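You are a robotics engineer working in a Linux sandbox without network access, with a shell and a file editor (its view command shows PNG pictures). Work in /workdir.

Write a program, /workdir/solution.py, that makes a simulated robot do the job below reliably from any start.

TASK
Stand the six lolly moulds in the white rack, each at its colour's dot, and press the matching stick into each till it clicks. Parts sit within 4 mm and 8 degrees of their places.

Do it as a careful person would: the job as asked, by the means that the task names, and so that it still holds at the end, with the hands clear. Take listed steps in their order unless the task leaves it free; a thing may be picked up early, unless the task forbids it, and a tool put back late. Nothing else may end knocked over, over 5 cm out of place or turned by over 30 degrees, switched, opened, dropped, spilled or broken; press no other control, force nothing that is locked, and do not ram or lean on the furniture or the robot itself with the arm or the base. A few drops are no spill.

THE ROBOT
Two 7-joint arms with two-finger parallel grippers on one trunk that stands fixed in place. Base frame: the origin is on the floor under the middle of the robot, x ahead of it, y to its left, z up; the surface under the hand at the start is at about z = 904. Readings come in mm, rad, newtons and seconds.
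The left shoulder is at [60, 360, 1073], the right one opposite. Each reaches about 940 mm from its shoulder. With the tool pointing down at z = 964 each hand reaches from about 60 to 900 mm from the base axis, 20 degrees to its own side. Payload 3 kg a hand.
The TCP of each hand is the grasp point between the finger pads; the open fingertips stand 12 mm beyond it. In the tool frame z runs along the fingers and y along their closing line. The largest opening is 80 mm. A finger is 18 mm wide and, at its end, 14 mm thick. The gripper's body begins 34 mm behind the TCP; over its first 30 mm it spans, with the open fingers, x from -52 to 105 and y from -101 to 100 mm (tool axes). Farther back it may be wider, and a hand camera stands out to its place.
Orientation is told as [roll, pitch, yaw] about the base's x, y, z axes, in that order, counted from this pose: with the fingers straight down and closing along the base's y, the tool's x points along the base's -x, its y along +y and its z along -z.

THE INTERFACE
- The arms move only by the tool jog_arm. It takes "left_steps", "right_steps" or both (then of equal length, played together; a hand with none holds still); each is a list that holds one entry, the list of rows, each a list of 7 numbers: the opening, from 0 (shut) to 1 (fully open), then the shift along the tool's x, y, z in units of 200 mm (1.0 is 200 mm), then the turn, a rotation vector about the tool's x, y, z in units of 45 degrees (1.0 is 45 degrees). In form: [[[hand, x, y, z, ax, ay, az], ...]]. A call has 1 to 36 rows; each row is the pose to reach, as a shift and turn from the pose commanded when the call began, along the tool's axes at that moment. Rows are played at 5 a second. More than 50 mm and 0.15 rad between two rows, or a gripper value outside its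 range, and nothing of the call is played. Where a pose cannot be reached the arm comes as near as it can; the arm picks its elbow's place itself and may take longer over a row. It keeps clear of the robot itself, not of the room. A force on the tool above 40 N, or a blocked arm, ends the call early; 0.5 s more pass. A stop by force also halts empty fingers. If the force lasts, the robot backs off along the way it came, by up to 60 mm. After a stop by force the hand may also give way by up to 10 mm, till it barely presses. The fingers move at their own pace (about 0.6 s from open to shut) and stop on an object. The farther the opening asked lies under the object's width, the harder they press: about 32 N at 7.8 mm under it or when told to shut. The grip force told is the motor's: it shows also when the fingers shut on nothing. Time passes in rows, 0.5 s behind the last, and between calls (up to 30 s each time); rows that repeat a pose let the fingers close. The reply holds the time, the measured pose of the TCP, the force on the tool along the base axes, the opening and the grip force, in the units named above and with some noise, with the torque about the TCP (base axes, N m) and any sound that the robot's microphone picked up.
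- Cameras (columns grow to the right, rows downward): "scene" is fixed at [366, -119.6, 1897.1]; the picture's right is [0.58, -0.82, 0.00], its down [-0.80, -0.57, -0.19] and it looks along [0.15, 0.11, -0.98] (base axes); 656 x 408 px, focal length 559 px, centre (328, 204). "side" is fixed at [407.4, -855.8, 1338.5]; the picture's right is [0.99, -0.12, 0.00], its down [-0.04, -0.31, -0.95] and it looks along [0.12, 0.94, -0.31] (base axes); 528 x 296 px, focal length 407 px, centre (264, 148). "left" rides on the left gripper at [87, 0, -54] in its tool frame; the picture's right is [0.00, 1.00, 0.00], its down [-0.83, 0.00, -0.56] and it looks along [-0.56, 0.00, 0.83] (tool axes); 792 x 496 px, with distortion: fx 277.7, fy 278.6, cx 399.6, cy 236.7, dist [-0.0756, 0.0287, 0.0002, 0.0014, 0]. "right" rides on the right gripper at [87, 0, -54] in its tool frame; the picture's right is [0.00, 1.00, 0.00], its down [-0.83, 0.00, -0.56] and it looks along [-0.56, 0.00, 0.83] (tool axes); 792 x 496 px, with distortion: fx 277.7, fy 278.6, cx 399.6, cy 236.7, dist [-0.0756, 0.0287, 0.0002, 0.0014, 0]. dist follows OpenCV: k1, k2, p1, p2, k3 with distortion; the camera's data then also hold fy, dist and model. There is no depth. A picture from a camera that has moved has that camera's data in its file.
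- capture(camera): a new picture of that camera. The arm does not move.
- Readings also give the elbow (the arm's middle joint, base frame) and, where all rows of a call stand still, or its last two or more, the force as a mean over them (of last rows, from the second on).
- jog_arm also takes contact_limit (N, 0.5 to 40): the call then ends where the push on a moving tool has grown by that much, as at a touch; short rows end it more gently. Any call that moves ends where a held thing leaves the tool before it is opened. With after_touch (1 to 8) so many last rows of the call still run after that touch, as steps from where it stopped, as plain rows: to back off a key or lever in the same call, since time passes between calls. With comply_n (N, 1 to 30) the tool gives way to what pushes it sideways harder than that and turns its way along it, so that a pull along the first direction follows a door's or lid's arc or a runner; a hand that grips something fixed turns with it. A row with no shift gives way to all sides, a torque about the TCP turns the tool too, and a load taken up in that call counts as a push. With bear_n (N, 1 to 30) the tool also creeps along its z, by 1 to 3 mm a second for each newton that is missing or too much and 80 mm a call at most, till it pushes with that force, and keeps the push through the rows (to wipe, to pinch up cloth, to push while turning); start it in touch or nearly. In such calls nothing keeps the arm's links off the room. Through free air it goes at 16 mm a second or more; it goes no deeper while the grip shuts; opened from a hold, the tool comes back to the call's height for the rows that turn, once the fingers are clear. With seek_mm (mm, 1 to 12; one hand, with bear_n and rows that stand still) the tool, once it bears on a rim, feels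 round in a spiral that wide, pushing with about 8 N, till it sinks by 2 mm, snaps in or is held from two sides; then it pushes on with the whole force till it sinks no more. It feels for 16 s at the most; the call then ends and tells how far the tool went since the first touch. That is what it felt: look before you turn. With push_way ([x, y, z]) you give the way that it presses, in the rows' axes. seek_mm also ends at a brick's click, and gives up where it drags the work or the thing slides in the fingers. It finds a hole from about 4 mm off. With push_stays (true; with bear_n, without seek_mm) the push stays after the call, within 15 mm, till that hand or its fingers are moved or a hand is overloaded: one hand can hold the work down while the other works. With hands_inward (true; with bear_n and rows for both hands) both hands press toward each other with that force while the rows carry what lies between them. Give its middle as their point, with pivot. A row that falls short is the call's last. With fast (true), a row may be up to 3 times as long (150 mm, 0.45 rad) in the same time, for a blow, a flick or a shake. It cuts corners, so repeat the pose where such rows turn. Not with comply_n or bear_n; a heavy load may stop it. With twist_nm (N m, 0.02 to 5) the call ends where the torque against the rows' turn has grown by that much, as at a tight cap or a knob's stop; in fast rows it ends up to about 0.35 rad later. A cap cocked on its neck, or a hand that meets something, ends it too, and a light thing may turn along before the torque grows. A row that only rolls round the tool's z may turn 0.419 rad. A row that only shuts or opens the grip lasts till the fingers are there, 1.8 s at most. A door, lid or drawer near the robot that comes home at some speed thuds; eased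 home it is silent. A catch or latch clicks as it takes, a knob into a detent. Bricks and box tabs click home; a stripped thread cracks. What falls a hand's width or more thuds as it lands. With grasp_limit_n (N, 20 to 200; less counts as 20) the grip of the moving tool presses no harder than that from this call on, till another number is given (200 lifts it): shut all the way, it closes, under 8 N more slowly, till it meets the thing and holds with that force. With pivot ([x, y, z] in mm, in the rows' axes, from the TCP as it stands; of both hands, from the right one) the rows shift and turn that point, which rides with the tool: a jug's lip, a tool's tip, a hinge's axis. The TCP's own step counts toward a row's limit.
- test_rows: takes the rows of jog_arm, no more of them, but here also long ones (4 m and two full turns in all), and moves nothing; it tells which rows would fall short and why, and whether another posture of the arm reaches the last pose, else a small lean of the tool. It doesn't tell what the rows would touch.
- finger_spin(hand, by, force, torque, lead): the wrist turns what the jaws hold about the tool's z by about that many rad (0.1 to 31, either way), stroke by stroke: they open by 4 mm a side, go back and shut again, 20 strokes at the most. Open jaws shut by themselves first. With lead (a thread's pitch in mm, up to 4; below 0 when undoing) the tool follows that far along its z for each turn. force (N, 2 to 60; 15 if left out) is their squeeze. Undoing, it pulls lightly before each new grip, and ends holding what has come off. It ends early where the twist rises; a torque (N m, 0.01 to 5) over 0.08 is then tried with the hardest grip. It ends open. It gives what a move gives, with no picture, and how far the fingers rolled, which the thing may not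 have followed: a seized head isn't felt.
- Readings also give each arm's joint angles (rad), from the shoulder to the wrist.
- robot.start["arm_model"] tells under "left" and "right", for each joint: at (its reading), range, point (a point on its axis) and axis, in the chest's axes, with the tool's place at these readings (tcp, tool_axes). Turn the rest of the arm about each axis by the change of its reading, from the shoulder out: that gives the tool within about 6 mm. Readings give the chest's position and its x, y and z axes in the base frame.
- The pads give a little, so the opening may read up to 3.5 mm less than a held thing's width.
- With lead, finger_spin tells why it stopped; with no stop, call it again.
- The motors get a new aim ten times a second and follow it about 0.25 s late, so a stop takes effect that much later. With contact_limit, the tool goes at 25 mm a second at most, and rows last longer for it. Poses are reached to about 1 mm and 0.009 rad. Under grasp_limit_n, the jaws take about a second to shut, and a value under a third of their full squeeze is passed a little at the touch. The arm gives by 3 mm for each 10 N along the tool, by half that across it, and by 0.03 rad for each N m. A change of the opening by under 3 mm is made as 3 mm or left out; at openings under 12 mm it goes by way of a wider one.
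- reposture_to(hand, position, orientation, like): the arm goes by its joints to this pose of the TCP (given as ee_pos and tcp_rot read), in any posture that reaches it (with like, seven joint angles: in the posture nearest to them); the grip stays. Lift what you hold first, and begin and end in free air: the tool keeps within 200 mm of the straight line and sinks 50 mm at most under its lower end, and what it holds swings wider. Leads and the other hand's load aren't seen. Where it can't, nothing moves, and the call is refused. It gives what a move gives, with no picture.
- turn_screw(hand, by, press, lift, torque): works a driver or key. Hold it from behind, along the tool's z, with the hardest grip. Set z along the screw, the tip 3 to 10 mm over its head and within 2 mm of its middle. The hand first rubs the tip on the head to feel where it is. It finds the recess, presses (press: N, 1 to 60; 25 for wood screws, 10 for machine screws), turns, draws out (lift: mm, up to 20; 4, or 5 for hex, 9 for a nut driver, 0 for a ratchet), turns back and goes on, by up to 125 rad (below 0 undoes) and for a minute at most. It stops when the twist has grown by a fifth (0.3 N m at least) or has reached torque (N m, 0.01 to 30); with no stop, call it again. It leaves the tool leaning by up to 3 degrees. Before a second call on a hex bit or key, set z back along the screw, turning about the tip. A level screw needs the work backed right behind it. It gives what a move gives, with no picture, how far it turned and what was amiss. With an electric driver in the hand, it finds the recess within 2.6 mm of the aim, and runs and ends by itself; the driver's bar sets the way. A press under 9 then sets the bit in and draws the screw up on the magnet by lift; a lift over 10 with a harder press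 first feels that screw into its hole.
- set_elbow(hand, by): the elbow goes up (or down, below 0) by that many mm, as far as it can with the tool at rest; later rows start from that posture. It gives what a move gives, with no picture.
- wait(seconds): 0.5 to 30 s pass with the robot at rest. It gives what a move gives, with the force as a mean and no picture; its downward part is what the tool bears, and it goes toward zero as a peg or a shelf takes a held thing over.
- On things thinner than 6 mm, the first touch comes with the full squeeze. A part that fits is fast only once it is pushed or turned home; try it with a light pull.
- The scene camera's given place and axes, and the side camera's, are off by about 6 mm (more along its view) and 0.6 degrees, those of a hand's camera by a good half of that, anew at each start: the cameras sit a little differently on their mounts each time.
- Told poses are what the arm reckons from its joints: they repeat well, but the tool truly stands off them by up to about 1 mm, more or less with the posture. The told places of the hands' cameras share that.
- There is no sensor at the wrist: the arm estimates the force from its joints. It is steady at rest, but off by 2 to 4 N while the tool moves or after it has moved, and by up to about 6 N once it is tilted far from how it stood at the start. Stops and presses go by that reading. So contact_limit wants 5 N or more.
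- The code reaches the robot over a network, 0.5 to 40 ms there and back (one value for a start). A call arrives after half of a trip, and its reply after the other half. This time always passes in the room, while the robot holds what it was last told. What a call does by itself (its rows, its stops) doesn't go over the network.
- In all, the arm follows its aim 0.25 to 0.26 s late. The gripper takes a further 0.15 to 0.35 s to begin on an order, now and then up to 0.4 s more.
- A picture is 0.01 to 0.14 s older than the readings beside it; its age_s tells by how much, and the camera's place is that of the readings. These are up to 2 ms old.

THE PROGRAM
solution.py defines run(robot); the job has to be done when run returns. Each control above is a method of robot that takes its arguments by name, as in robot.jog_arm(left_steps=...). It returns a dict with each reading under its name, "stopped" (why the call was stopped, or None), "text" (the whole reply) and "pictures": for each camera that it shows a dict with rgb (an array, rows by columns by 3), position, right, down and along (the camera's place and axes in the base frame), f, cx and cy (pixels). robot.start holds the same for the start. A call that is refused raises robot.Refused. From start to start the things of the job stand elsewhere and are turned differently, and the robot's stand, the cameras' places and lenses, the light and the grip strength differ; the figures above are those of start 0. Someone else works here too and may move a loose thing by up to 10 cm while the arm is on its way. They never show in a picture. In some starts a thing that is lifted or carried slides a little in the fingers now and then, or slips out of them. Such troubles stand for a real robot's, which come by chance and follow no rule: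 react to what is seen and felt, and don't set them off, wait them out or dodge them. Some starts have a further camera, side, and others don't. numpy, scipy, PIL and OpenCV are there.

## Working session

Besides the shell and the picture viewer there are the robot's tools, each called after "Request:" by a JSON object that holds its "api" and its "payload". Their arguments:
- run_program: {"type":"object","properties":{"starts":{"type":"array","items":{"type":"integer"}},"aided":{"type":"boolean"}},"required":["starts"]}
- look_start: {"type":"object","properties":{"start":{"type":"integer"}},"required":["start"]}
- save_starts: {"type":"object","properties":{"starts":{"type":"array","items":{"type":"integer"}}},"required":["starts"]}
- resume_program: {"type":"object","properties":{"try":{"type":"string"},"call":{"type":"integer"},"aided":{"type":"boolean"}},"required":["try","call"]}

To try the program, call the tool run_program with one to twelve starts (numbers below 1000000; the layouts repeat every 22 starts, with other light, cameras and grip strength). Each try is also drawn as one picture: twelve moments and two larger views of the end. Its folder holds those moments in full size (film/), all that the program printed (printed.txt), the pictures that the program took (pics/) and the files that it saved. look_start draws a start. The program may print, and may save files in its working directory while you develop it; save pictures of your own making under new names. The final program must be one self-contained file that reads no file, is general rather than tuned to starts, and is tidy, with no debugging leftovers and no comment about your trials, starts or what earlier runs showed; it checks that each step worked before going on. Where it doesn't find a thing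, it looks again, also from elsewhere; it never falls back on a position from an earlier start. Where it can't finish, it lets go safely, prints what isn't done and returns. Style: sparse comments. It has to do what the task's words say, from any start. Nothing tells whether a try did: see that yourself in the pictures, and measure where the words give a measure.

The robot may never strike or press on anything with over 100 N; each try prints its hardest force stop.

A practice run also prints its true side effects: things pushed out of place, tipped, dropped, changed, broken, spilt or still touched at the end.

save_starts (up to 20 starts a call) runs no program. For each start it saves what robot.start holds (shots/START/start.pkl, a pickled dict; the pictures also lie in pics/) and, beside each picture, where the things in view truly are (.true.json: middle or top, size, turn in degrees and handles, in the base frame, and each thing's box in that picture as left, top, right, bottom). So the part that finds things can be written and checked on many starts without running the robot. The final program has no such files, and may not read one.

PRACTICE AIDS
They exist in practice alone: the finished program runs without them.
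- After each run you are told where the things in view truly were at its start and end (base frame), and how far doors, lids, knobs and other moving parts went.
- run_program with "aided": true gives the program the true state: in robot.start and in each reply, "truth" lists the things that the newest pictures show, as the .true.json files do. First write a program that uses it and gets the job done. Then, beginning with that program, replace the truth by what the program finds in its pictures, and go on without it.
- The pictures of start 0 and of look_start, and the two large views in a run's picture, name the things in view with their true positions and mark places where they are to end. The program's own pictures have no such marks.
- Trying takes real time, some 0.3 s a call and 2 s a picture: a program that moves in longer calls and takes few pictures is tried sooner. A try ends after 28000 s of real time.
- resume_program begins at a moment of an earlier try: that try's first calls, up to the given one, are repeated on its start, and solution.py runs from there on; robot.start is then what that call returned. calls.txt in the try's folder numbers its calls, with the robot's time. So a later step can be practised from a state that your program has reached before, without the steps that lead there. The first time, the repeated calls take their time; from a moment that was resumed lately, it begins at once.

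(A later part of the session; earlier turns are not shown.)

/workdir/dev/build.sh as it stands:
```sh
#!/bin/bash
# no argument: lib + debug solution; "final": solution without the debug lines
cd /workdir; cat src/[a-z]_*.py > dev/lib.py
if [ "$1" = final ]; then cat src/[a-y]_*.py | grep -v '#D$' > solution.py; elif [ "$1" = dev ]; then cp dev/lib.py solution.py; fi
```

Request:
{"api": "run_program", "payload": {"starts": [1012,1017,1022,1024,1028,1031]}}

```text
start 1012: the program ran to its end; ended at 545 s after 258 calls; force stops 0; side effects: none; picture: runs/028_start1012/film.png
truly, at the start (base frame, mm): red lolly mould middle [713.0, -72.0, 954.0], turned -90.0 degrees; orange lolly mould middle [646.0, -247.0, 944.0], turned 146.0 degrees; yellow lolly mould middle [807.0, 76.0, 914.0], turned 103.0 degrees; green lolly mould middle [713.0, -126.0, 954.0], turned -90.0 degrees; blue lolly mould middle [713.0, -18.0, 954.0], turned -90.0 degrees; purple lolly mould middle [676.0, 48.0, 954.0], turned -66.0 degrees; red lolly stick middle [532.0, -149.0, 929.0], turned 15.0 degrees; orange lolly stick middle [531.0, 120.0, 929.0], turned 1.0 degrees; yellow lolly stick middle [447.0, -196.0, 951.0], turned -90.0 degrees; green lolly stick middle [484.0, 36.0, 965.0], turned -90.0 degrees; blue lolly stick middle [484.0, -72.0, 965.0], turned -90.0 degrees; purple lolly stick middle [484.0, -18.0, 965.0], turned -90.0 degrees; toaster lever middle [611.0, 280.0, 1030.0], slid to -0.0 (shut 0.0, open 76.0); toaster middle [642.0, 280.0, 999.0], turned -90.0 degrees; toaster browning dial middle [502.0, 250.0, 942.0], turned to 100.0 degrees (shut 0.0, open 250.0); measuring jug middle [745.0, -420.0, 976.0], turned 90.0 degrees
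truly, at the end (base frame, mm): red lolly mould middle [605.0, 89.0, 961.0], turned -90.0 degrees; orange lolly mould middle [605.0, 35.0, 961.0], turned 90.0 degrees; yellow lolly mould middle [604.0, -19.0, 961.0], turned -90.0 degrees; green lolly mould middle [605.0, -72.0, 961.0], turned 90.0 degrees; blue lolly mould middle [605.0, -126.0, 961.0], turned -90.0 degrees; purple lolly mould middle [605.0, -180.0, 961.0], turned -90.0 degrees; red lolly stick middle [605.0, 90.0, 998.0], turned 90.0 degrees; orange lolly stick middle [604.0, 35.0, 998.0], turned 90.0 degrees; yellow lolly stick middle [604.0, -19.0, 998.0], turned -90.0 degrees; green lolly stick middle [605.0, -72.0, 998.0], turned -91.0 degrees; blue lolly stick middle [605.0, -127.0, 998.0], turned -90.0 degrees; purple lolly stick middle [605.0, -179.0, 998.0], turned -90.0 degrees; kitchen scale tare button middle [469.0, -426.0, 923.0], slid to -0.0 (shut 0.0, open 2.0); kettle lid middle [621.0, 555.0, 1119.0], turned to -0.0 degrees (shut 0.0, open 82.0); mug middle [505.0, -550.0, 951.0], turned -110.0 degrees; kettle switch middle [523.0, 503.0, 942.0], turned to 0.0 degrees (shut 0.0, open 14.0)
truly, parts that move: toaster lever slides from 0 (shut) to 76 (open) mm: -0 at the start, -0 to -0 on the way, -0 at the end; toaster browning dial turns from 0 (shut) to 250 (open) degrees: 100 at the start, 100 to 100 on the way, 100 at the end; kitchen scale tare button slides from 0 (shut) to 2 (open) mm: -0 at the start, -0 to -0 on the way, -0 at the end; dial turns from 0 (shut) to 355 (open) degrees: 0 at the start, 0 to 0 on the way, 0 at the end; kettle lid turns from 0 (shut) to 82 (open) degrees: -0 at the start, -0 to -0 on the way, -0 at the end; kettle switch turns from 0 (shut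) to 14 (open) degrees: 0 at the start, 0 to 0 on the way, 0 at the end; toaster cancel button slides from 0 (shut) to 2 (open) mm: -0 at the start, -0 to -0 on the way, -0 at the end
All six moulds stand in the rack with their sticks in.

start 1017: the program ran to its end; ended at 840 s after 330 calls; force stops 0; side effects: none; picture: runs/028_start1017/film.png
truly, at the start (base frame, mm): red lolly mould middle [813.0, -172.0, 954.0], turned -90.0 degrees; orange lolly mould middle [841.0, -387.0, 922.0], turned -86.0 degrees; yellow lolly mould middle [878.0, 78.0, 914.0], turned 150.0 degrees; green lolly mould middle [813.0, -226.0, 954.0], turned -90.0 degrees; blue lolly mould middle [813.0, -118.0, 954.0], turned -90.0 degrees; purple lolly mould middle [907.0, -60.0, 922.0], turned 177.0 degrees; red lolly stick middle [632.0, -233.0, 929.0], turned 179.0 degrees; orange lolly stick middle [517.0, 72.0, 919.0], turned 128.0 degrees; yellow lolly stick middle [584.0, -280.0, 965.0], turned -90.0 degrees; green lolly stick middle [584.0, -64.0, 965.0], turned -90.0 degrees; blue lolly stick middle [584.0, -172.0, 965.0], turned -90.0 degrees; purple lolly stick middle [584.0, -118.0, 965.0], turned -90.0 degrees; toaster lever middle [711.0, 180.0, 1030.0], slid to -0.0 (shut 0.0, open 76.0); toaster browning dial middle [602.0, 150.0, 942.0], turned to 100.0 degrees (shut 0.0, open 250.0); toaster cancel button middle [605.0, 210.0, 942.0], slid to -0.0 (shut 0.0, open 2.0); toaster middle [742.0, 180.0, 999.0], turned -90.0 degrees
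truly, at the end (base frame, mm): red lolly mould middle [705.0, -16.0, 961.0], turned 89.0 degrees; orange lolly mould middle [704.0, -70.0, 961.0], turned -91.0 degrees; yellow lolly mould middle [704.0, -125.0, 961.0], turned -91.0 degrees; green lolly mould middle [702.0, -179.0, 961.0], turned -91.0 degrees; blue lolly mould middle [702.0, -232.0, 961.0], turned 90.0 degrees; purple lolly mould middle [701.0, -287.0, 961.0], turned -91.0 degrees; red lolly stick middle [705.0, -15.0, 998.0], turned 89.0 degrees; orange lolly stick middle [704.0, -70.0, 999.0], turned 89.0 degrees; yellow lolly stick middle [704.0, -125.0, 999.0], turned -91.0 degrees; green lolly stick middle [702.0, -180.0, 999.0], turned -91.0 degrees; blue lolly stick middle [702.0, -233.0, 998.0], turned -91.0 degrees; purple lolly stick middle [701.0, -286.0, 998.0], turned -91.0 degrees; kitchen scale tare button middle [569.0, -526.0, 923.0], slid to -0.0 (shut 0.0, open 2.0); kettle switch middle [623.0, 403.0, 942.0], turned to 0.0 degrees (shut 0.0, open 14.0); kettle lid middle [721.0, 455.0, 1119.0], turned to -0.0 degrees (shut 0.0, open 82.0); mug middle [605.0, -650.0, 951.0], turned -110.0 degrees
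truly, parts that move: toaster lever slides from 0 (shut) to 76 (open) mm: -0 at the start, -0 to -0 on the way, -0 at the end; toaster browning dial turns from 0 (shut) to 250 (open) degrees: 100 at the start, 100 to 100 on the way, 100 at the end; toaster cancel button slides from 0 (shut) to 2 (open) mm: -0 at the start, -0 to -0 on the way, -0 at the end; kitchen scale tare button slides from 0 (shut) to 2 (open) mm: -0 at the start, -0 to -0 on the way, -0 at the end; kettle switch turns from 0 (shut) to 14 (open) degrees: 0 at the start, 0 to 0 on the way, 0 at the end; kettle lid turns from 0 (shut) to 82 (open) degrees: -0 at the start, -0 to -0 on the way, -0 at the end; dial turns from 0 (shut) to 355 (open) degrees: 0 at the start, 0 to 0 on the way, 0 at the end
All six moulds stand in the rack with their sticks in.

start 1022: the program ran to its end; ended at 472 s after 222 calls; force stops 0; side effects: none; picture: runs/028_start1022/film.png
truly, at the start (base frame, mm): red lolly mould middle [763.0, -122.0, 954.0], turned -90.0 degrees; orange lolly mould middle [763.0, -230.0, 954.0], turned -90.0 degrees; yellow lolly mould middle [724.0, 105.0, 944.0], turned 177.0 degrees; green lolly mould middle [763.0, -176.0, 954.0], turned -90.0 degrees; blue lolly mould middle [763.0, -68.0, 954.0], turned -90.0 degrees; purple lolly mould middle [763.0, -14.0, 954.0], turned -90.0 degrees; red lolly stick middle [534.0, -176.0, 965.0], turned -90.0 degrees; orange lolly stick middle [528.0, 116.0, 919.0], turned 108.0 degrees; yellow lolly stick middle [541.0, -318.0, 924.0], turned 179.0 degrees; green lolly stick middle [350.0, -93.0, 919.0], turned 6.0 degrees; blue lolly stick middle [534.0, -122.0, 965.0], turned -90.0 degrees; purple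 lolly stick middle [534.0, -68.0, 965.0], turned -90.0 degrees; toaster lever middle [661.0, 230.0, 1030.0], slid to -0.0 (shut 0.0, open 76.0); toaster middle [692.0, 230.0, 999.0], turned -90.0 degrees; toaster browning dial middle [552.0, 200.0, 942.0], turned to 100.0 degrees (shut 0.0, open 250.0); kitchen scale middle [610.0, -430.0, 913.0], turned -96.0 degrees
truly, at the end (base frame, mm): red lolly mould middle [653.0, 38.0, 961.0], turned -90.0 degrees; orange lolly mould middle [654.0, -16.0, 961.0], turned -90.0 degrees; yellow lolly mould middle [653.0, -70.0, 961.0], turned -90.0 degrees; green lolly mould middle [654.0, -124.0, 961.0], turned -90.0 degrees; blue lolly mould middle [654.0, -178.0, 961.0], turned -89.0 degrees; purple lolly mould middle [654.0, -232.0, 961.0], turned -90.0 degrees; red lolly stick middle [653.0, 38.0, 998.0], turned -90.0 degrees; orange lolly stick middle [654.0, -16.0, 998.0], turned 90.0 degrees; yellow lolly stick middle [653.0, -71.0, 999.0], turned -90.0 degrees; green lolly stick middle [654.0, -123.0, 998.0], turned -90.0 degrees; blue lolly stick middle [654.0, -178.0, 998.0], turned -89.0 degrees; purple lolly stick middle [654.0, -231.0, 998.0], turned -90.0 degrees; kitchen scale tare button middle [519.0, -476.0, 923.0], slid to -0.0 (shut 0.0, open 2.0); kettle switch middle [573.0, 453.0, 942.0], turned to 0.0 degrees (shut 0.0, open 14.0); kettle lid middle [671.0, 505.0, 1119.0], turned to -0.0 degrees (shut 0.0, open 82.0); mug middle [555.0, -600.0, 951.0], turned -110.0 degrees
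truly, parts that move: toaster lever slides from 0 (shut) to 76 (open) mm: -0 at the start, -0 to -0 on the way, -0 at the end; toaster browning dial turns from 0 (shut) to 250 (open) degrees: 100 at the start, 100 to 100 on the way, 100 at the end; toaster cancel button slides from 0 (shut) to 2 (open) mm: -0 at the start, -0 to -0 on the way, -0 at the end; kitchen scale tare button slides from 0 (shut) to 2 (open) mm: -0 at the start, -0 to -0 on the way, -0 at the end; kettle switch turns from 0 (shut) to 14 (open) degrees: 0 at the start, 0 to 0 on the way, 0 at the end; kettle lid turns from 0 (shut) to 82 (open) degrees: -0 at the start, -0 to -0 on the way, -0 at the end; dial turns from 0 (shut) to 355 (open) degrees: 0 at the start, 0 to 0 on the way, 0 at the end; top drawer slides from 0 (shut) to 475 (open) mm: 0 at the start, 0 to 0 on the way, 0 at the end
All six moulds stand in the rack with their sticks in.

start 1024: the program ran to its end; ended at 576 s after 291 calls; force stops 0; side effects: none; picture: runs/028_start1024/film.png
truly, at the start (base frame, mm): red lolly mould middle [713.0, -172.0, 954.0], turned -90.0 degrees; orange lolly mould middle [729.0, -384.0, 922.0], turned 94.0 degrees; yellow lolly mould middle [713.0, -10.0, 954.0], turned -90.0 degrees; green lolly mould middle [668.0, -264.0, 954.0], turned -90.0 degrees; blue lolly mould middle [713.0, -118.0, 954.0], turned -90.0 degrees; purple lolly mould middle [713.0, -64.0, 954.0], turned -90.0 degrees; red lolly stick middle [484.0, -226.0, 965.0], turned -90.0 degrees; orange lolly stick middle [464.0, 100.0, 927.0], turned 141.0 degrees; yellow lolly stick middle [494.0, -362.0, 927.0], turned -93.0 degrees; green lolly stick middle [484.0, -64.0, 965.0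], turned -90.0 degrees; blue lolly stick middle [484.0, -172.0, 965.0], turned -90.0 degrees; purple lolly stick middle [484.0, -118.0, 965.0], turned -90.0 degrees; toaster lever middle [611.0, 180.0, 1030.0], slid to -0.0 (shut 0.0, open 76.0); toaster middle [642.0, 180.0, 999.0], turned -90.0 degrees; toaster browning dial middle [502.0, 150.0, 942.0], turned to 100.0 degrees (shut 0.0, open 250.0); toaster cancel button middle [505.0, 210.0, 942.0], slid to -0.0 (shut 0.0, open 2.0)
truly, at the end (base frame, mm): red lolly mould middle [606.0, -11.0, 961.0], turned -90.0 degrees; orange lolly mould middle [605.0, -64.0, 961.0], turned 90.0 degrees; yellow lolly mould middle [605.0, -118.0, 961.0], turned -90.0 degrees; green lolly mould middle [605.0, -172.0, 961.0], turned -90.0 degrees; blue lolly mould middle [604.0, -226.0, 961.0], turned -90.0 degrees; purple lolly mould middle [605.0, -280.0, 961.0], turned -90.0 degrees; red lolly stick middle [606.0, -11.0, 998.0], turned -91.0 degrees; orange lolly stick middle [605.0, -64.0, 998.0], turned -90.0 degrees; yellow lolly stick middle [605.0, -117.0, 998.0], turned 90.0 degrees; green lolly stick middle [605.0, -172.0, 998.0], turned -90.0 degrees; blue lolly stick middle [604.0, -225.0, 998.0], turned -90.0 degrees; purple lolly stick middle [605.0, -281.0, 999.0], turned -90.0 degrees; kettle lid middle [621.0, 454.0, 1119.0], turned to -0.0 degrees (shut 0.0, open 82.0); kettle switch middle [524.0, 402.0, 942.0], turned to 0.0 degrees (shut 0.0, open 14.0); kitchen scale tare button middle [469.0, -526.0, 923.0], slid to -0.0 (shut 0.0, open 2.0); kettle middle [620.0, 426.0, 1018.0], turned -90.0 degrees
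truly, parts that move: toaster lever slides from 0 (shut) to 76 (open) mm: -0 at the start, -0 to -0 on the way, -0 at the end; toaster browning dial turns from 0 (shut) to 250 (open) degrees: 100 at the start, 100 to 100 on the way, 100 at the end; toaster cancel button slides from 0 (shut) to 2 (open) mm: -0 at the start, -0 to -0 on the way, -0 at the end; kitchen scale tare button slides from 0 (shut) to 2 (open) mm: -0 at the start, -0 to -0 on the way, -0 at the end; dial turns from 0 (shut) to 355 (open) degrees: 0 at the start, 0 to 0 on the way, 0 at the end; kettle lid turns from 0 (shut) to 82 (open) degrees: -0 at the start, -0 to -0 on the way, -0 at the end; kettle switch turns from 0 (shut) to 14 (open) degrees: 0 at the start, 0 to 0 on the way, 0 at the end
Looking again, since the right hand has lost its load.
All six moulds stand in the rack with their sticks in.

start 1028: the program ran to its end; ended at 699 s after 291 calls; force stops 0; side effects: none; picture: runs/028_start1028/film.png
truly, at the start (base frame, mm): red lolly mould middle [763.0, -22.0, 954.0], turned -90.0 degrees; orange lolly mould middle [763.0, -130.0, 954.0], turned -90.0 degrees; yellow lolly mould middle [759.0, 213.0, 947.0], turned 90.0 degrees; green lolly mould middle [763.0, -76.0, 954.0], turned -90.0 degrees; blue lolly mould middle [763.0, 32.0, 954.0], turned -90.0 degrees; purple lolly mould middle [859.0, 91.0, 914.0], turned -87.0 degrees; red lolly stick middle [573.0, -74.0, 929.0], turned 13.0 degrees; orange lolly stick middle [423.0, 228.0, 919.0], turned 59.0 degrees; yellow lolly stick middle [577.0, -206.0, 923.0], turned -163.0 degrees; green lolly stick middle [534.0, 86.0, 965.0], turned -90.0 degrees; blue lolly stick middle [581.0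, 7.0, 929.0], turned 13.0 degrees; purple lolly stick middle [534.0, 32.0, 965.0], turned -90.0 degrees; toaster lever middle [661.0, 330.0, 1030.0], slid to -0.0 (shut 0.0, open 76.0); toaster middle [692.0, 330.0, 999.0], turned -90.0 degrees; toaster browning dial middle [552.0, 300.0, 942.0], turned to 100.0 degrees (shut 0.0, open 250.0); toaster cancel button middle [555.0, 360.0, 942.0], slid to -0.0 (shut 0.0, open 2.0)
truly, at the end (base frame, mm): red lolly mould middle [654.0, 140.0, 961.0], turned 90.0 degrees; orange lolly mould middle [655.0, 86.0, 961.0], turned -90.0 degrees; yellow lolly mould middle [655.0, 31.0, 961.0], turned 90.0 degrees; green lolly mould middle [654.0, -23.0, 961.0], turned 90.0 degrees; blue lolly mould middle [654.0, -77.0, 961.0], turned -91.0 degrees; purple lolly mould middle [654.0, -131.0, 961.0], turned -89.0 degrees; red lolly stick middle [654.0, 139.0, 999.0], turned 90.0 degrees; orange lolly stick middle [655.0, 87.0, 998.0], turned -90.0 degrees; yellow lolly stick middle [655.0, 30.0, 998.0], turned -88.0 degrees; green lolly stick middle [654.0, -23.0, 999.0], turned -90.0 degrees; blue lolly stick middle [654.0, -77.0, 998.0], turned 89.0 degrees; purple lolly stick middle [654.0, -131.0, 998.0], turned -89.0 degrees; kitchen scale tare button middle [519.0, -376.0, 923.0], slid to -0.0 (shut 0.0, open 2.0); mug middle [555.0, -500.0, 951.0], turned -110.0 degrees; toaster cancel button middle [555.0, 360.0, 942.0], slid to -0.0 (shut 0.0, open 2.0); toaster browning dial middle [552.0, 300.0, 942.0], turned to 100.0 degrees (shut 0.0, open 250.0)
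truly, parts that move: toaster lever slides from 0 (shut) to 76 (open) mm: -0 at the start, -0 to -0 on the way, -0 at the end; toaster browning dial turns from 0 (shut) to 250 (open) degrees: 100 at the start, 100 to 100 on the way, 100 at the end; toaster cancel button slides from 0 (shut) to 2 (open) mm: -0 at the start, -0 to -0 on the way, -0 at the end; dial turns from 0 (shut) to 355 (open) degrees: 0 at the start, 0 to 0 on the way, 0 at the end; kitchen scale tare button slides from 0 (shut) to 2 (open) mm: -0 at the start, -0 to -0 on the way, -0 at the end; kettle switch turns from 0 (shut) to 14 (open) degrees: 0 at the start, 0 to 0 on the way, 0 at the end
All six moulds stand in the rack with their sticks in.

start 1031: the program ran to its end; ended at 1052 s after 474 calls; force stops 0; side effects: none; picture: runs/028_start1031/film.png
truly, at the start (base frame, mm): red lolly mould middle [773.0, -106.0, 954.0], turned 77.0 degrees; orange lolly mould middle [816.0, -340.0, 914.0], turned -159.0 degrees; yellow lolly mould middle [821.0, 118.0, 943.0], turned -7.0 degrees; green lolly mould middle [813.0, -176.0, 954.0], turned -90.0 degrees; blue lolly mould middle [813.0, -68.0, 954.0], turned -90.0 degrees; purple lolly mould middle [813.0, -14.0, 954.0], turned -90.0 degrees; red lolly stick middle [584.0, -176.0, 965.0], turned -90.0 degrees; orange lolly stick middle [595.0, 103.0, 951.0], turned -52.0 degrees; yellow lolly stick middle [610.0, -302.0, 924.0], turned -90.0 degrees; green lolly stick middle [629.0, 7.0, 929.0], turned 173.0 degrees; blue lolly stick middle [584.0, -122.0, 965.0], turned -90.0 degrees; purple lolly stick middle [584.0, -68.0, 965.0], turned -90.0 degrees; kitchen scale tare button middle [569.0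, -476.0, 923.0], slid to -0.0 (shut 0.0, open 2.0); kitchen scale middle [660.0, -430.0, 913.0], turned -96.0 degrees; mug middle [605.0, -600.0, 951.0], turned -110.0 degrees; toaster browning dial middle [602.0, 200.0, 942.0], turned to 100.0 degrees (shut 0.0, open 250.0)
truly, at the end (base frame, mm): red lolly mould middle [704.0, 38.0, 961.0], turned 90.0 degrees; orange lolly mould middle [704.0, -15.0, 961.0], turned 90.0 degrees; yellow lolly mould middle [704.0, -70.0, 961.0], turned 90.0 degrees; green lolly mould middle [705.0, -122.0, 961.0], turned 90.0 degrees; blue lolly mould middle [705.0, -178.0, 961.0], turned -90.0 degrees; purple lolly mould middle [704.0, -231.0, 961.0], turned -90.0 degrees; red lolly stick middle [704.0, 38.0, 998.0], turned -90.0 degrees; orange lolly stick middle [704.0, -15.0, 999.0], turned -90.0 degrees; yellow lolly stick middle [704.0, -70.0, 998.0], turned 90.0 degrees; green lolly stick middle [705.0, -122.0, 998.0], turned 90.0 degrees; blue lolly stick middle [705.0, -178.0, 998.0], turned -90.0 degrees; purple lolly stick middle [704.0, -231.0, 999.0], turned -90.0 degrees; kitchen scale tare button middle [569.0, -476.0, 923.0], slid to -0.0 (shut 0.0, open 2.0); kettle switch middle [624.0, 452.0, 942.0], turned to 0.0 degrees (shut 0.0, open 14.0); mug middle [605.0, -600.0, 951.0], turned -110.0 degrees; kettle lid middle [721.0, 504.0, 1119.0], turned to -0.0 degrees (shut 0.0, open 82.0)
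truly, parts that move: kitchen scale tare button slides from 0 (shut) to 2 (open) mm: -0 at the start, -0 to -0 on the way, -0 at the end; toaster browning dial turns from 0 (shut) to 250 (open) degrees: 100 at the start, 100 to 100 on the way, 100 at the end; toaster lever slides from 0 (shut) to 76 (open) mm: -0 at the start, -0 to -0 on the way, -0 at the end; toaster cancel button slides from 0 (shut) to 2 (open) mm: -0 at the start, -0 to -0 on the way, -0 at the end; kettle switch turns from 0 (shut) to 14 (open) degrees: 0 at the start, 0 to 0 on the way, 0 at the end; kettle lid turns from 0 (shut) to 82 (open) degrees: -0 at the start, -0 to -0 on the way, -0 at the end; dial turns from 0 (shut) to 355 (open) degrees: 0 at the start, 0 to 0 on the way, 0 at the end
Looking again, since the right hand has lost its load.
Looking again, since the right hand has lost its load.
Looking again, since the right hand has lost its load.
Looking again, since the left hand has lost its load.
Looking again, since the left hand has lost its load.
Looking again, since the left hand has lost its load.
Looking again, since the left hand has lost its load.
All six moulds stand in the rack with their sticks in.
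```

```bash
cd /workdir && ls runs/028_start1031 runs/028_start1031/pics | head -30; head -5 runs/028_start1031/calls.txt | cut -c1-300; grep -n -i 'left the\|stopped' runs/028_start1031/calls.txt | cut -c1-200 | head -20
```

```text
runs/028_start1031:
calls.txt
film
film.png
pics
printed.txt
solution.py

runs/028_start1031/pics:
000_left.json
000_left.png
000_right.json
000_right.png
000_scene.json
000_scene.png
000_side.json
000_side.png
004_left.json
004_left.png
006_left.json
006_left.png
010_left.json
010_left.png
012_left.json
012_left.png
015_scene.json
015_scene.png
017_right.json
017_right.png
019_right.json
1 2.6 s jog_arm
2 6.2 s jog_arm
3 6.2 s capture
4 9.6 s jog_arm
5 9.6 s capture
```

View /workdir/runs/028_start1017/film.png

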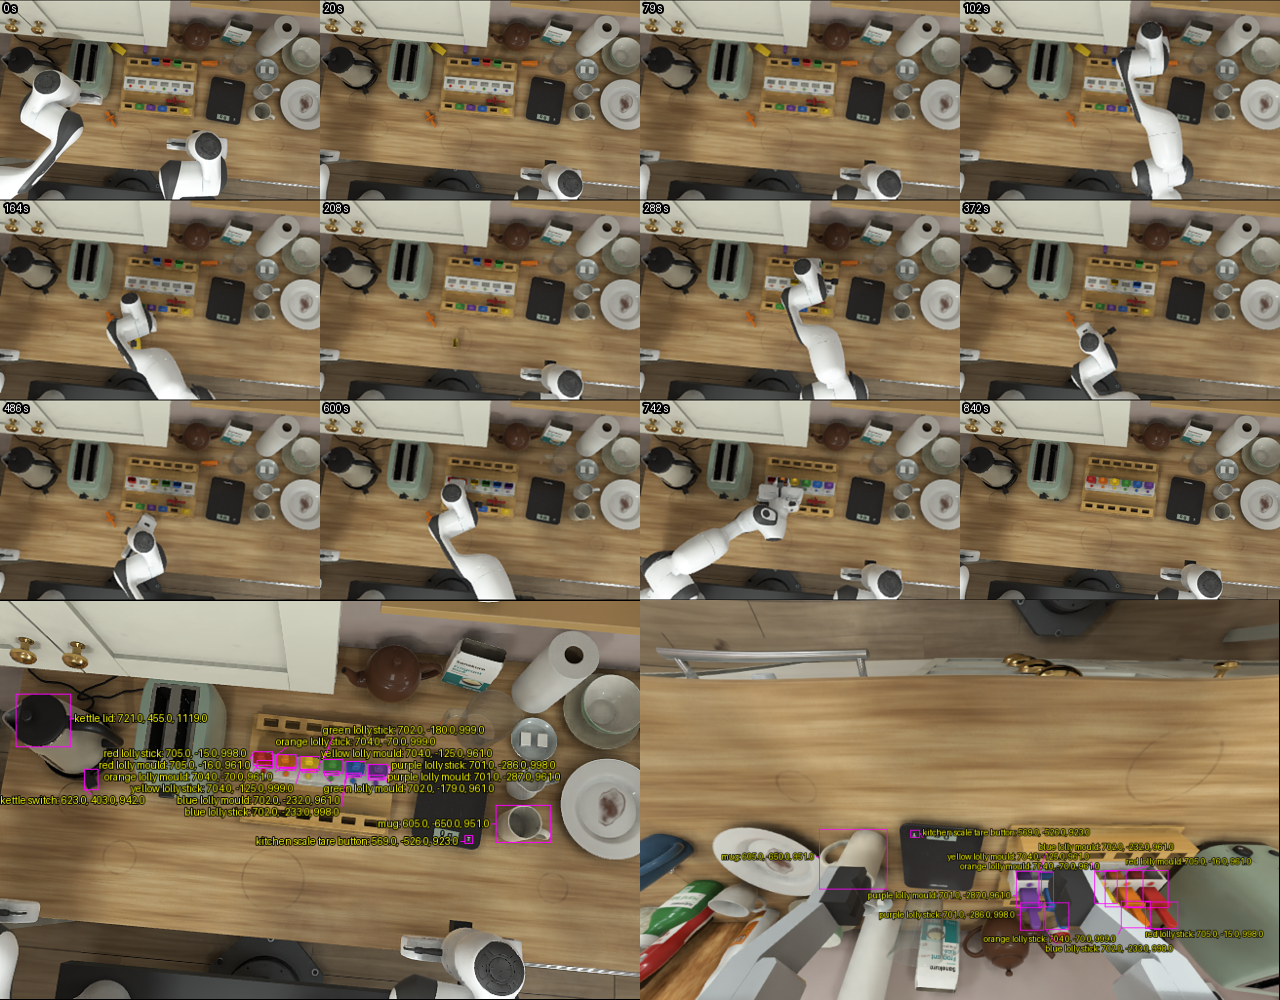

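```bash
cd /workdir && bash dev/build.sh dev
```

```text
(no output)
```

Request:
{"api": "run_program", "payload": {"starts": [1017,1031], "aided": true}}

```text
start 1017: the program ran to its end; ended at 904 s after 351 calls; force stops 0; side effects: none; picture: runs/029_start1017/film.png
truly, at the start (base frame, mm): red lolly mould middle [813.0, -172.0, 954.0], turned -90.0 degrees; orange lolly mould middle [841.0, -387.0, 922.0], turned -86.0 degrees; yellow lolly mould middle [878.0, 78.0, 914.0], turned 150.0 degrees; green lolly mould middle [813.0, -226.0, 954.0], turned -90.0 degrees; blue lolly mould middle [813.0, -118.0, 954.0], turned -90.0 degrees; purple lolly mould middle [907.0, -60.0, 922.0], turned 177.0 degrees; red lolly stick middle [632.0, -233.0, 929.0], turned 179.0 degrees; orange lolly stick middle [517.0, 72.0, 919.0], turned 128.0 degrees; yellow lolly stick middle [584.0, -280.0, 965.0], turned -90.0 degrees; green lolly stick middle [584.0, -64.0, 965.0], turned -90.0 degrees; blue lolly stick middle [584.0, -172.0, 965.0], turned -90.0 degrees; purple lolly stick middle [584.0, -118.0, 965.0], turned -90.0 degrees; toaster lever middle [711.0, 180.0, 1030.0], slid to -0.0 (shut 0.0, open 76.0); toaster browning dial middle [602.0, 150.0, 942.0], turned to 100.0 degrees (shut 0.0, open 250.0); toaster cancel button middle [605.0, 210.0, 942.0], slid to -0.0 (shut 0.0, open 2.0); toaster middle [742.0, 180.0, 999.0], turned -90.0 degrees
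truly, at the end (base frame, mm): red lolly mould middle [702.0, -12.0, 961.0], turned -89.0 degrees; orange lolly mould middle [704.0, -65.0, 961.0], turned -90.0 degrees; yellow lolly mould middle [877.0, 71.0, 914.0], turned 176.0 degrees; green lolly mould middle [703.0, -174.0, 961.0], turned -89.0 degrees; blue lolly mould middle [705.0, -228.0, 961.0], turned 90.0 degrees; purple lolly mould middle [704.0, -281.0, 961.0], turned -90.0 degrees; red lolly stick middle [702.0, -11.0, 998.0], turned 90.0 degrees; orange lolly stick middle [704.0, -65.0, 998.0], turned 90.0 degrees; yellow lolly stick middle [584.0, -281.0, 965.0], turned -90.0 degrees; green lolly stick middle [703.0, -174.0, 998.0], turned -89.0 degrees; blue lolly stick middle [705.0, -228.0, 998.0], turned -89.0 degrees; purple lolly stick middle [703.0, -280.0, 998.0], turned -89.0 degrees; kitchen scale tare button middle [569.0, -526.0, 923.0], slid to -0.0 (shut 0.0, open 2.0); kettle switch middle [623.0, 403.0, 942.0], turned to 0.0 degrees (shut 0.0, open 14.0); kettle lid middle [721.0, 455.0, 1119.0], turned to -0.0 degrees (shut 0.0, open 82.0); mug middle [605.0, -650.0, 951.0], turned -110.0 degrees
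truly, parts that move: toaster lever slides from 0 (shut) to 76 (open) mm: -0 at the start, -0 to -0 on the way, -0 at the end; toaster browning dial turns from 0 (shut) to 250 (open) degrees: 100 at the start, 100 to 100 on the way, 100 at the end; toaster cancel button slides from 0 (shut) to 2 (open) mm: -0 at the start, -0 to -0 on the way, -0 at the end; kitchen scale tare button slides from 0 (shut) to 2 (open) mm: -0 at the start, -0 to -0 on the way, -0 at the end; kettle switch turns from 0 (shut) to 14 (open) degrees: 0 at the start, 0 to 0 on the way, 0 at the end; kettle lid turns from 0 (shut) to 82 (open) degrees: -0 at the start, -0 to -0 on the way, -0 at the end; dial turns from 0 (shut) to 355 (open) degrees: 0 at the start, 0 to 0 on the way, 0 at the end
Looking again, since the fingers missed the yellow mould.
Looking again, since there is no free way to the yellow mould.
Looking again, since there is no free way to the yellow mould.
Looking again, since there is no free way to the yellow mould.
Not done: yellow mould, yellow stick.
sim 903 real 1763 cpu 405

start 1031: the program ran to its end; ended at 839 s after 366 calls; force stops 0; side effects: none; picture: runs/029_start1031/film.png
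truly, at the start (base frame, mm): red lolly mould middle [773.0, -106.0, 954.0], turned 77.0 degrees; orange lolly mould middle [816.0, -340.0, 914.0], turned -159.0 degrees; yellow lolly mould middle [821.0, 118.0, 943.0], turned -7.0 degrees; green lolly mould middle [813.0, -176.0, 954.0], turned -90.0 degrees; blue lolly mould middle [813.0, -68.0, 954.0], turned -90.0 degrees; purple lolly mould middle [813.0, -14.0, 954.0], turned -90.0 degrees; red lolly stick middle [584.0, -176.0, 965.0], turned -90.0 degrees; orange lolly stick middle [595.0, 103.0, 951.0], turned -52.0 degrees; yellow lolly stick middle [610.0, -302.0, 924.0], turned -90.0 degrees; green lolly stick middle [629.0, 7.0, 929.0], turned 173.0 degrees; blue lolly stick middle [584.0, -122.0, 965.0], turned -90.0 degrees; purple lolly stick middle [584.0, -68.0, 965.0], turned -90.0 degrees; kitchen scale tare button middle [569.0, -476.0, 923.0], slid to -0.0 (shut 0.0, open 2.0); kitchen scale middle [660.0, -430.0, 913.0], turned -96.0 degrees; mug middle [605.0, -600.0, 951.0], turned -110.0 degrees; toaster browning dial middle [602.0, 200.0, 942.0], turned to 100.0 degrees (shut 0.0, open 250.0)
truly, at the end (base frame, mm): red lolly mould middle [705.0, 38.0, 961.0], turned 90.0 degrees; orange lolly mould middle [703.0, -15.0, 961.0], turned -90.0 degrees; yellow lolly mould middle [704.0, -69.0, 961.0], turned -90.0 degrees; green lolly mould middle [704.0, -122.0, 961.0], turned 90.0 degrees; blue lolly mould middle [706.0, -178.0, 961.0], turned -90.0 degrees; purple lolly mould middle [706.0, -232.0, 961.0], turned -90.0 degrees; red lolly stick middle [705.0, 38.0, 998.0], turned -90.0 degrees; orange lolly stick middle [703.0, -15.0, 998.0], turned -90.0 degrees; yellow lolly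 stick middle [704.0, -69.0, 998.0], turned 90.0 degrees; green lolly stick middle [704.0, -123.0, 999.0], turned 90.0 degrees; blue lolly stick middle [706.0, -178.0, 998.0], turned -90.0 degrees; purple lolly stick middle [706.0, -232.0, 998.0], turned -90.0 degrees; kitchen scale tare button middle [569.0, -476.0, 923.0], slid to -0.0 (shut 0.0, open 2.0); kettle switch middle [624.0, 452.0, 942.0], turned to 0.0 degrees (shut 0.0, open 14.0); kettle lid middle [721.0, 504.0, 1119.0], turned to -0.0 degrees (shut 0.0, open 82.0); mug middle [605.0, -600.0, 951.0], turned -110.0 degrees
truly, parts that move: kitchen scale tare button slides from 0 (shut) to 2 (open) mm: -0 at the start, -0 to -0 on the way, -0 at the end; toaster browning dial turns from 0 (shut) to 250 (open) degrees: 100 at the start, 100 to 100 on the way, 100 at the end; toaster lever slides from 0 (shut) to 76 (open) mm: -0 at the start, -0 to -0 on the way, -0 at the end; toaster cancel button slides from 0 (shut) to 2 (open) mm: -0 at the start, -0 to -0 on the way, -0 at the end; kettle switch turns from 0 (shut) to 14 (open) degrees: 0 at the start, 0 to 0 on the way, 0 at the end; kettle lid turns from 0 (shut) to 82 (open) degrees: -0 at the start, -0 to -0 on the way, -0 at the end; dial turns from 0 (shut) to 355 (open) degrees: 0 at the start, 0 to 0 on the way, 0 at the end
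Looking again, since the left hand has lost its load.
Looking again, since the left hand has lost its load.
Looking again, since the right hand has lost its load.
All six moulds stand in the rack with their sticks in.
sim 839 real 1591 cpu 282
```

```bash
cd /workdir; ls; ls runs 2>/dev/null | tail -5; cat dev/lg.sh; cat dev/odd.sh; wc -l src/*.py
```

```text
dev
pics
runs
shots
solution.py
src
start0
v
028_start1024
028_start1028
028_start1031
029_start1017
029_start1031
#!/bin/bash
grep -v '^      \.' /workdir/runs/$1/log.txt | awk '/true err/{sub(/true err/,"T"); printf " |%s", $0; next}{printf "\n%s", $0}' | sed 's/  */ /g; s/\[ /[/g' | cut -c1-${2:-150}
#!/bin/bash
# anomalies of a run number
for d in /workdir/runs/$1_*; do echo "== $(basename $d): takes $(grep -c ' take ' $d/log.txt) surveys $(grep -c ' survey ' $d/log.txt)"
grep -E '!!|refused|TROUBLE|thud|passed its limit|blocked|True$|DRAG|dragged|crack' $d/log.txt | grep -v ' press ' | sed 's/  */ /g' | cut -c1-${2:-170}
grep -E 'lowered' $d/log.txt | awk '($3>2.5||$3<-3||$4!=0||$5!=0)' | sed 's/  */ /g'
grep -E ' press ' $d/log.txt | grep False | sed 's/  */ /g'
grep -E 'survey' $d/log.txt | grep "'" | sed 's/  */ /g'
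done
  102 src/a_core.py
  215 src/b_shapes.py
  296 src/c_view.py
  271 src/c_wparts.py
  105 src/d_arm.py
  179 src/e_motion.py
  211 src/f_plan.py
  410 src/g_job.py
   44 src/z_debug.py
 1833 total
```

```bash
cd /workdir; cat src/f_plan.py
```

```text
# ---------------------------------------------------------------- planning

REGRASP, COSTLY = 3.0, 50.0
Pick = collections.namedtuple('Pick', 'cost hand tool slant hold width opening base change')
Put = collections.namedtuple('Put', 'cost tool final')
Drag = collections.namedtuple('Drag', 'cost hand tool slant opening shift')
# The places (the goal first) and the cost of finishing from each; the holds' own costs; for each hand and hold
# the cost of finishing, and the best place of each kind.
Onward = collections.namedtuple('Onward', 'places values own held best')


def crowding(room, least, ample, weight=1):
    return weight * (1 - np.maximum(room, 0) / ample) ** 2 + 10 * np.maximum(least - room, 0)


def alike(poses, T, distance):
    return (norm(poses[..., :3, 3] - T[:3, 3]) < distance) & ((poses * T)[..., :3, :3].sum((-1, -2)) > 2.88)


def cheapest(picks):
    return picks[0].cost if picks else np.inf


def fittest(picks):
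    """The cheapest picks, but only two for one hand and hold."""
    counts, kept = collections.Counter(), []
    for pick in sorted(picks, key=lambda pick: pick.cost):
        counts[pick.hand, pick.base] += 1
        if counts[pick.hand, pick.base] <= 2:
            kept.append(pick)
    return kept[:80]


def clear_height(tool, slant, carried, world):
    """The least height above the tool pose at which the hand and its load are well clear."""
    heights = np.arange(35, 150, 6)
    return heights[np.argmax(carried.at(withdrawn(tool, heights, slant)).clearance(world, 18) - 0.06 * heights)]


class Planner:
    """Rates holds, and chains them by way of stops on the free counter where one hold won't do."""

    def __init__(self, scene, arms, random):
        self.scene, self.arms, self.random, self.tables = scene, arms, random, {}

    def rate(self, part, tools, openings, extra=0.0, T=None, slant=0.0, most=COSTLY):
        """For each hand the cost, if under `most`, of coming down to each tool pose; the part lies at T if given."""
        surfaces, obstacles, cases = self.scene.surfaces(), self.scene.obstacles(part), tools.shape[:-2]
        tools, openings = tools.reshape(-1, 4, 4), np.broadcast_to(openings, cases).ravel()
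        tilt = np.arccos(np.clip(-tools[:, 2, 2], -1, 1))
        costs = np.broadcast_to(extra, (2,) + cases).reshape(2, -1) + np.where(tilt < 1.4, tilt ** 2, np.inf)
        for snag in self.scene.snags:
            costs += 2.5 * alike(tools, snag, 20)
        live = np.flatnonzero(costs.min(0) < most)
        costs[:, live] += crowding(gripper(openings[live]).at(tools[live]).clearance(surfaces, 4), 0.7, 4)
        room = np.full(len(tools), 12.0)
        for height in (0, 14, 32, 55, 80):
            live = np.flatnonzero(costs.min(0) + crowding(room, 2, 12, 8) < most)
            lifted = withdrawn(tools[live], height, slant)
            room[live] = np.minimum(room[live], gripper(openings[live]).at(lifted).clearance(obstacles, 12))
            if slant and height > 14:
                load = part.solids().at(lifted @ inv(tools[live]))
                room[live] = np.minimum(room[live], load.clearance(obstacles, 8) + 4)
        costs += crowding(room, 2, 12, 8)
        if T is not None:
            live = np.flatnonzero(costs.min(0) < most)
            passing = gripper(openings[live, None]).at(withdrawn(tools[live, None], np.array([0, 7, 14, 24]), slant))
            costs[:, live] += crowding(passing.clearance(part.shape.solids.at(T), 3.5).min(1), 0.5, 3.5, 3)
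        for row, arm in zip(costs, self.arms.values()):
            live, others = np.split(np.argsort(row), [min((row < most).sum(), 1500)])
            row[others] = np.inf
            if len(live):
                way = withdrawn(tools[live, None], np.array([70, 14, 0]), slant)
                joints, strain = arm.track(arm.reach(way[:, 0], arm.rest)[0], way)
                free = (arm.solids(joints).clearance(surfaces + obstacles + arm.keep_off, 25) + (0, 0, 8)).min(1)
                row[live] += 2 * strain.max(1) + crowding(free, 5, 25, 3)
        return np.where(costs < most, costs, np.inf).reshape((2,) + cases)

    def stops(self, part):
        """Poses on the free counter in which the part may be put down for a new hold, and how it rests in each."""
        poses, things = [], self.scene.obstacles(part)
        rests = [0, 1, 2] if part.shape is MOULD else [0, 2]
        R = part.shape.lying(rests, 30)
        for side in (-1, 0, 1):
            spots = grid(np.arange(-300, -205, 15), side * 120 + np.arange(-60, 61, 20), [0]).reshape(-1, 3)
            room = np.minimum(things.distance(apply(self.scene.kitchen, spots + 20 * EZ)), 125)
            spot = spots[np.argmax(room - 0.1 * norm(spots - (-260, side * 120, 0)))]
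            lowest = (R[:, 2] @ part.shape.corners.T).min(1)
            poses.append(self.scene.kitchen @ pose(spot - np.outer(lowest, EZ), about(EZ, 10 * side) @ R))
        poses = np.vstack(poses)
        free = part.shape.solids.at(poses).clearance(things, 30) > 20
        return poses[free], np.resize(rests, len(poses))[free]

    def onward(self, part, direct=False):
        """How to finish from each hold: at the goal or, unless `direct`, by way of stops."""
        if (part, direct) not in self.tables:
            holds, places, kinds = part.shape.holds, self.scene.goal(part)[None], np.array([-1])
            if not direct:
                places, kinds = map(np.concatenate, zip((places, kinds), self.stops(part)))
            costs = np.array([self.rate(part, T @ twins(holds.poses), holds.widths + SPARE, T=T, most=15).min(1)
                              for T in places])
            own = holds.costs + sum(2 * alike(twins(holds.poses), hold, 15).any(0) for hold in part.detours)
            values = np.where(kinds < 0, 0, np.inf)
            for _ in range(3):
                values[1:] = REGRASP + (costs[1:] + (costs + values[:, None, None]).min(0) + own).min((1, 2))
            totals = costs + values[:, None, None]
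            best = [np.flatnonzero(kinds == kind)[totals[kinds == kind].argmin(0)] for kind in set(kinds)]
            self.tables[part, direct] = Onward(places, np.minimum(values, 25), own, totals.min(0) + own, np.array(best))
        return self.tables[part, direct]

    def options(self, part, T, onward, bases, changes, most):
        """The best picks for holds that are shifted, turned and skewed; skewed fingers turn the part as they close."""
        holds, slant, k = part.shape.holds, float(T[2, 2] < 0.97), bases % len(onward.own)
        if self.scene.socketed(part):
            changes = changes * (1, 1, 1, 0, 1, 0)
        kept = twins(holds.poses).reshape(-1, 4, 4)[bases] @ small(changes * (1, 0, 1, 0, 1, 0))
        skews, widths, angles = turn(changes[:, 3:] * (1, 0, 1)), holds.widths[k], np.abs(changes[:, 3::2])
        spans = widths / np.cos(angles).prod(-1) + 18 * np.tan(angles).sum(-1)
        tools, openings = T @ kept @ pose(R=skews), np.minimum(spans + SPARE + changes[:, 1], 80)
        extra = 10 * norm(angles) + 40 * np.maximum(angles - (0.5, 0.8), 0).sum(1) + 0.1 * norm(changes[:, :3])
        costs = self.rate(part, tools, openings, onward.held[:, k] + extra, T, slant, most)

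        def best(costs, count):
            order = np.argsort(costs, None)[:min(np.isfinite(costs).sum(), count)]
            return np.unravel_index(order, costs.shape)

        hands, cases = best(costs, 400)
        shares = part.shape.overlap(kept[cases], skews[cases], widths[cases]) / np.minimum(holds.shares[k[cases]], 0.28)
        shortfall = np.where(shares > 0.25, 17 * np.maximum(1 - shares, 0) + 55 * np.maximum(0.5 - shares, 0), np.inf)
        costs, rough = np.full_like(costs, np.inf), costs
        costs[hands, cases] = rough[hands, cases] + shortfall
        hands, cases = best(costs, 100)
        places = onward.best[:, hands, k[cases]]
        finishing = self.rate_puts(part, onward, places, kept[cases], widths[cases])[hands, :, :, np.arange(len(cases))]
        costs = costs[hands, cases] + np.maximum(
            finishing.min((1, 2)) + onward.own[k[cases]] - onward.held[hands, k[cases]], 0)
        return [Pick(cost, HANDS[hand], tools[i], slant, kept[i], widths[i], openings[i], bases[i], changes[i])
                for cost, hand, i in zip(costs, hands, cases) if cost < most]

    def picks(self, part, effort, shift=0, most=COSTLY):
        """Ways to take the part, best first; with effort also by way of stops, and bettered in so many rounds."""
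        onward, random, T = self.onward(part, direct=not effort), self.random, shifted(part.T, shift)
        bases = np.arange(2 * len(onward.own))
        picks = fittest(self.options(part, T, onward, bases, np.zeros((len(bases), 6)), most))
        for generation in range(effort):
            if cheapest(picks) < onward.held.min() + 5:
                break
            if generation % 10 == 0 or not picks:
                parents = np.tile(bases, 8)
                changes = random.triangular(-1, 0, 1, (len(parents), 6)) * (5, 0, 6, 0.6, 0.15, 0.85)
            else:
                chosen = [picks[i] for i in (random.random(500) ** 2 * len(picks)).astype(int)]
                parents = np.array([pick.base for pick in chosen])
                changes = random.normal(size=(500, 6)) * (2, 1, 2, 0.12, 0.12, 0.12) * random.uniform(0.15, 1, (500, 1))
                changes += [pick.change for pick in chosen]
            picks = fittest(picks + self.options(part, T, onward, parents, changes, 400))
        return [pick for pick in picks if pick.cost < most]

    def rate_puts(self, part, onward, places, holds, widths):
        """Costs by hand, twin and place. At a stop the fingers may touch the counter a little before the part does."""
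        tools = raised(onward.places[places], 3 * (places > 0)) @ twins(holds)[:, None]
        return self.rate(part, tools, widths + SPARE, onward.values[places], most=400)

    def puts(self, part, hand, hold, width, to_goal):
        """Ways to put the held part down, best first."""
        def rated(final):
            onward = self.onward(part, direct=final)
            places = np.arange(0 if final else 1, len(onward.places))
            costs = self.rate_puts(part, onward, places, hold, width)[HANDS.index(hand)]
            return [Put(costs[twin, k], onward.places[places[k]] @ twins(hold)[twin], final)
                    for twin, k in zip(*np.nonzero(costs < COSTLY))]

        puts = rated(final=True) if to_goal else []
        if not any(put.cost < REGRASP + 1 for put in puts):
            puts += rated(final=False)
        return sorted(puts, key=lambda put: put.cost)

    def touches(self, part):
        """Tool poses at which the shut fingertips rest on the part, and their costs for each hand."""
        spread = np.array([6, 0, 34, 1, 1, np.pi])
        kept, new = np.zeros((0, 6)), self.random.uniform(-1, 1, (12000, 6)) * spread
        for _ in range(15):
            x = np.clip(np.vstack([kept, new]), -spread, spread)
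            points, R = apply(part.T, x[:, :3]), from_swing(x)[:, :3, :3]
            for _ in range(30):
                points += np.outer(part.solids().distance(points) < 0, EZ)
            tips = np.c_[np.clip(-8 * R[:, 2, :2], -1, 1) * (9, 15), np.full(len(R), 12)]
            tools = pose(points - (R @ tips[..., None])[..., 0], R)
            touching = np.abs(fingers(0).at(tools).clearance(part.solids(), 5)) < 1.5
            costs = self.rate(part, tools, 0, np.where(touching, 0.1 * norm(x[:, :3]), np.inf), slant=1.0, most=1000)
            order = np.argsort(costs.min(0))[:150]
            kept = x[order]
            new = np.tile(kept, (4, 1)) + self.random.normal(size=(600, 6)) * (1, 0, 3, 0.06, 0.06, 0.1)
        return tools[order], costs[:, order]

    def drags(self, part):
        """Ways to draw a part that can't be taken into the open, best first."""
        headings = about(EZ, np.arange(0, 360, 15)) @ self.scene.kitchen[:3, 0]
        shifts = np.multiply.outer([25, 50, 90, 140, 200, 270], headings).reshape(-1, 3)
        ways = raised(shifted(part.T, shifts[:, None] * np.linspace(0, 1, 12)[:, None]), 3)
        sunk = -part.shape.solids.at(ways).clearance(self.scene.obstacles(part) + self.scene.surfaces(), 0).min(1)
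        (tools, start), drags = self.touches(part), []
        for shift, depth in zip(shifts[sunk < 6], sunk[sunk < 6]):
            costs = start + self.rate(part, shifted(tools, np.linspace(shift / 5, shift, 5)[:, None]), 0).max(1)
            hand, i = np.unravel_index(costs.argmin(), costs.shape)
            if costs[hand, i] < COSTLY:
                taking = min(cheapest(self.picks(part, 3, shift, 400)), 400)
                cost = costs[hand, i] + taking + 0.03 * norm(shift) + 2 * depth
                drags.append(Drag(cost, HANDS[hand], tools[i], 1.0, 0.0, shift))
        return sorted(drags, key=lambda drag: drag.cost)
```

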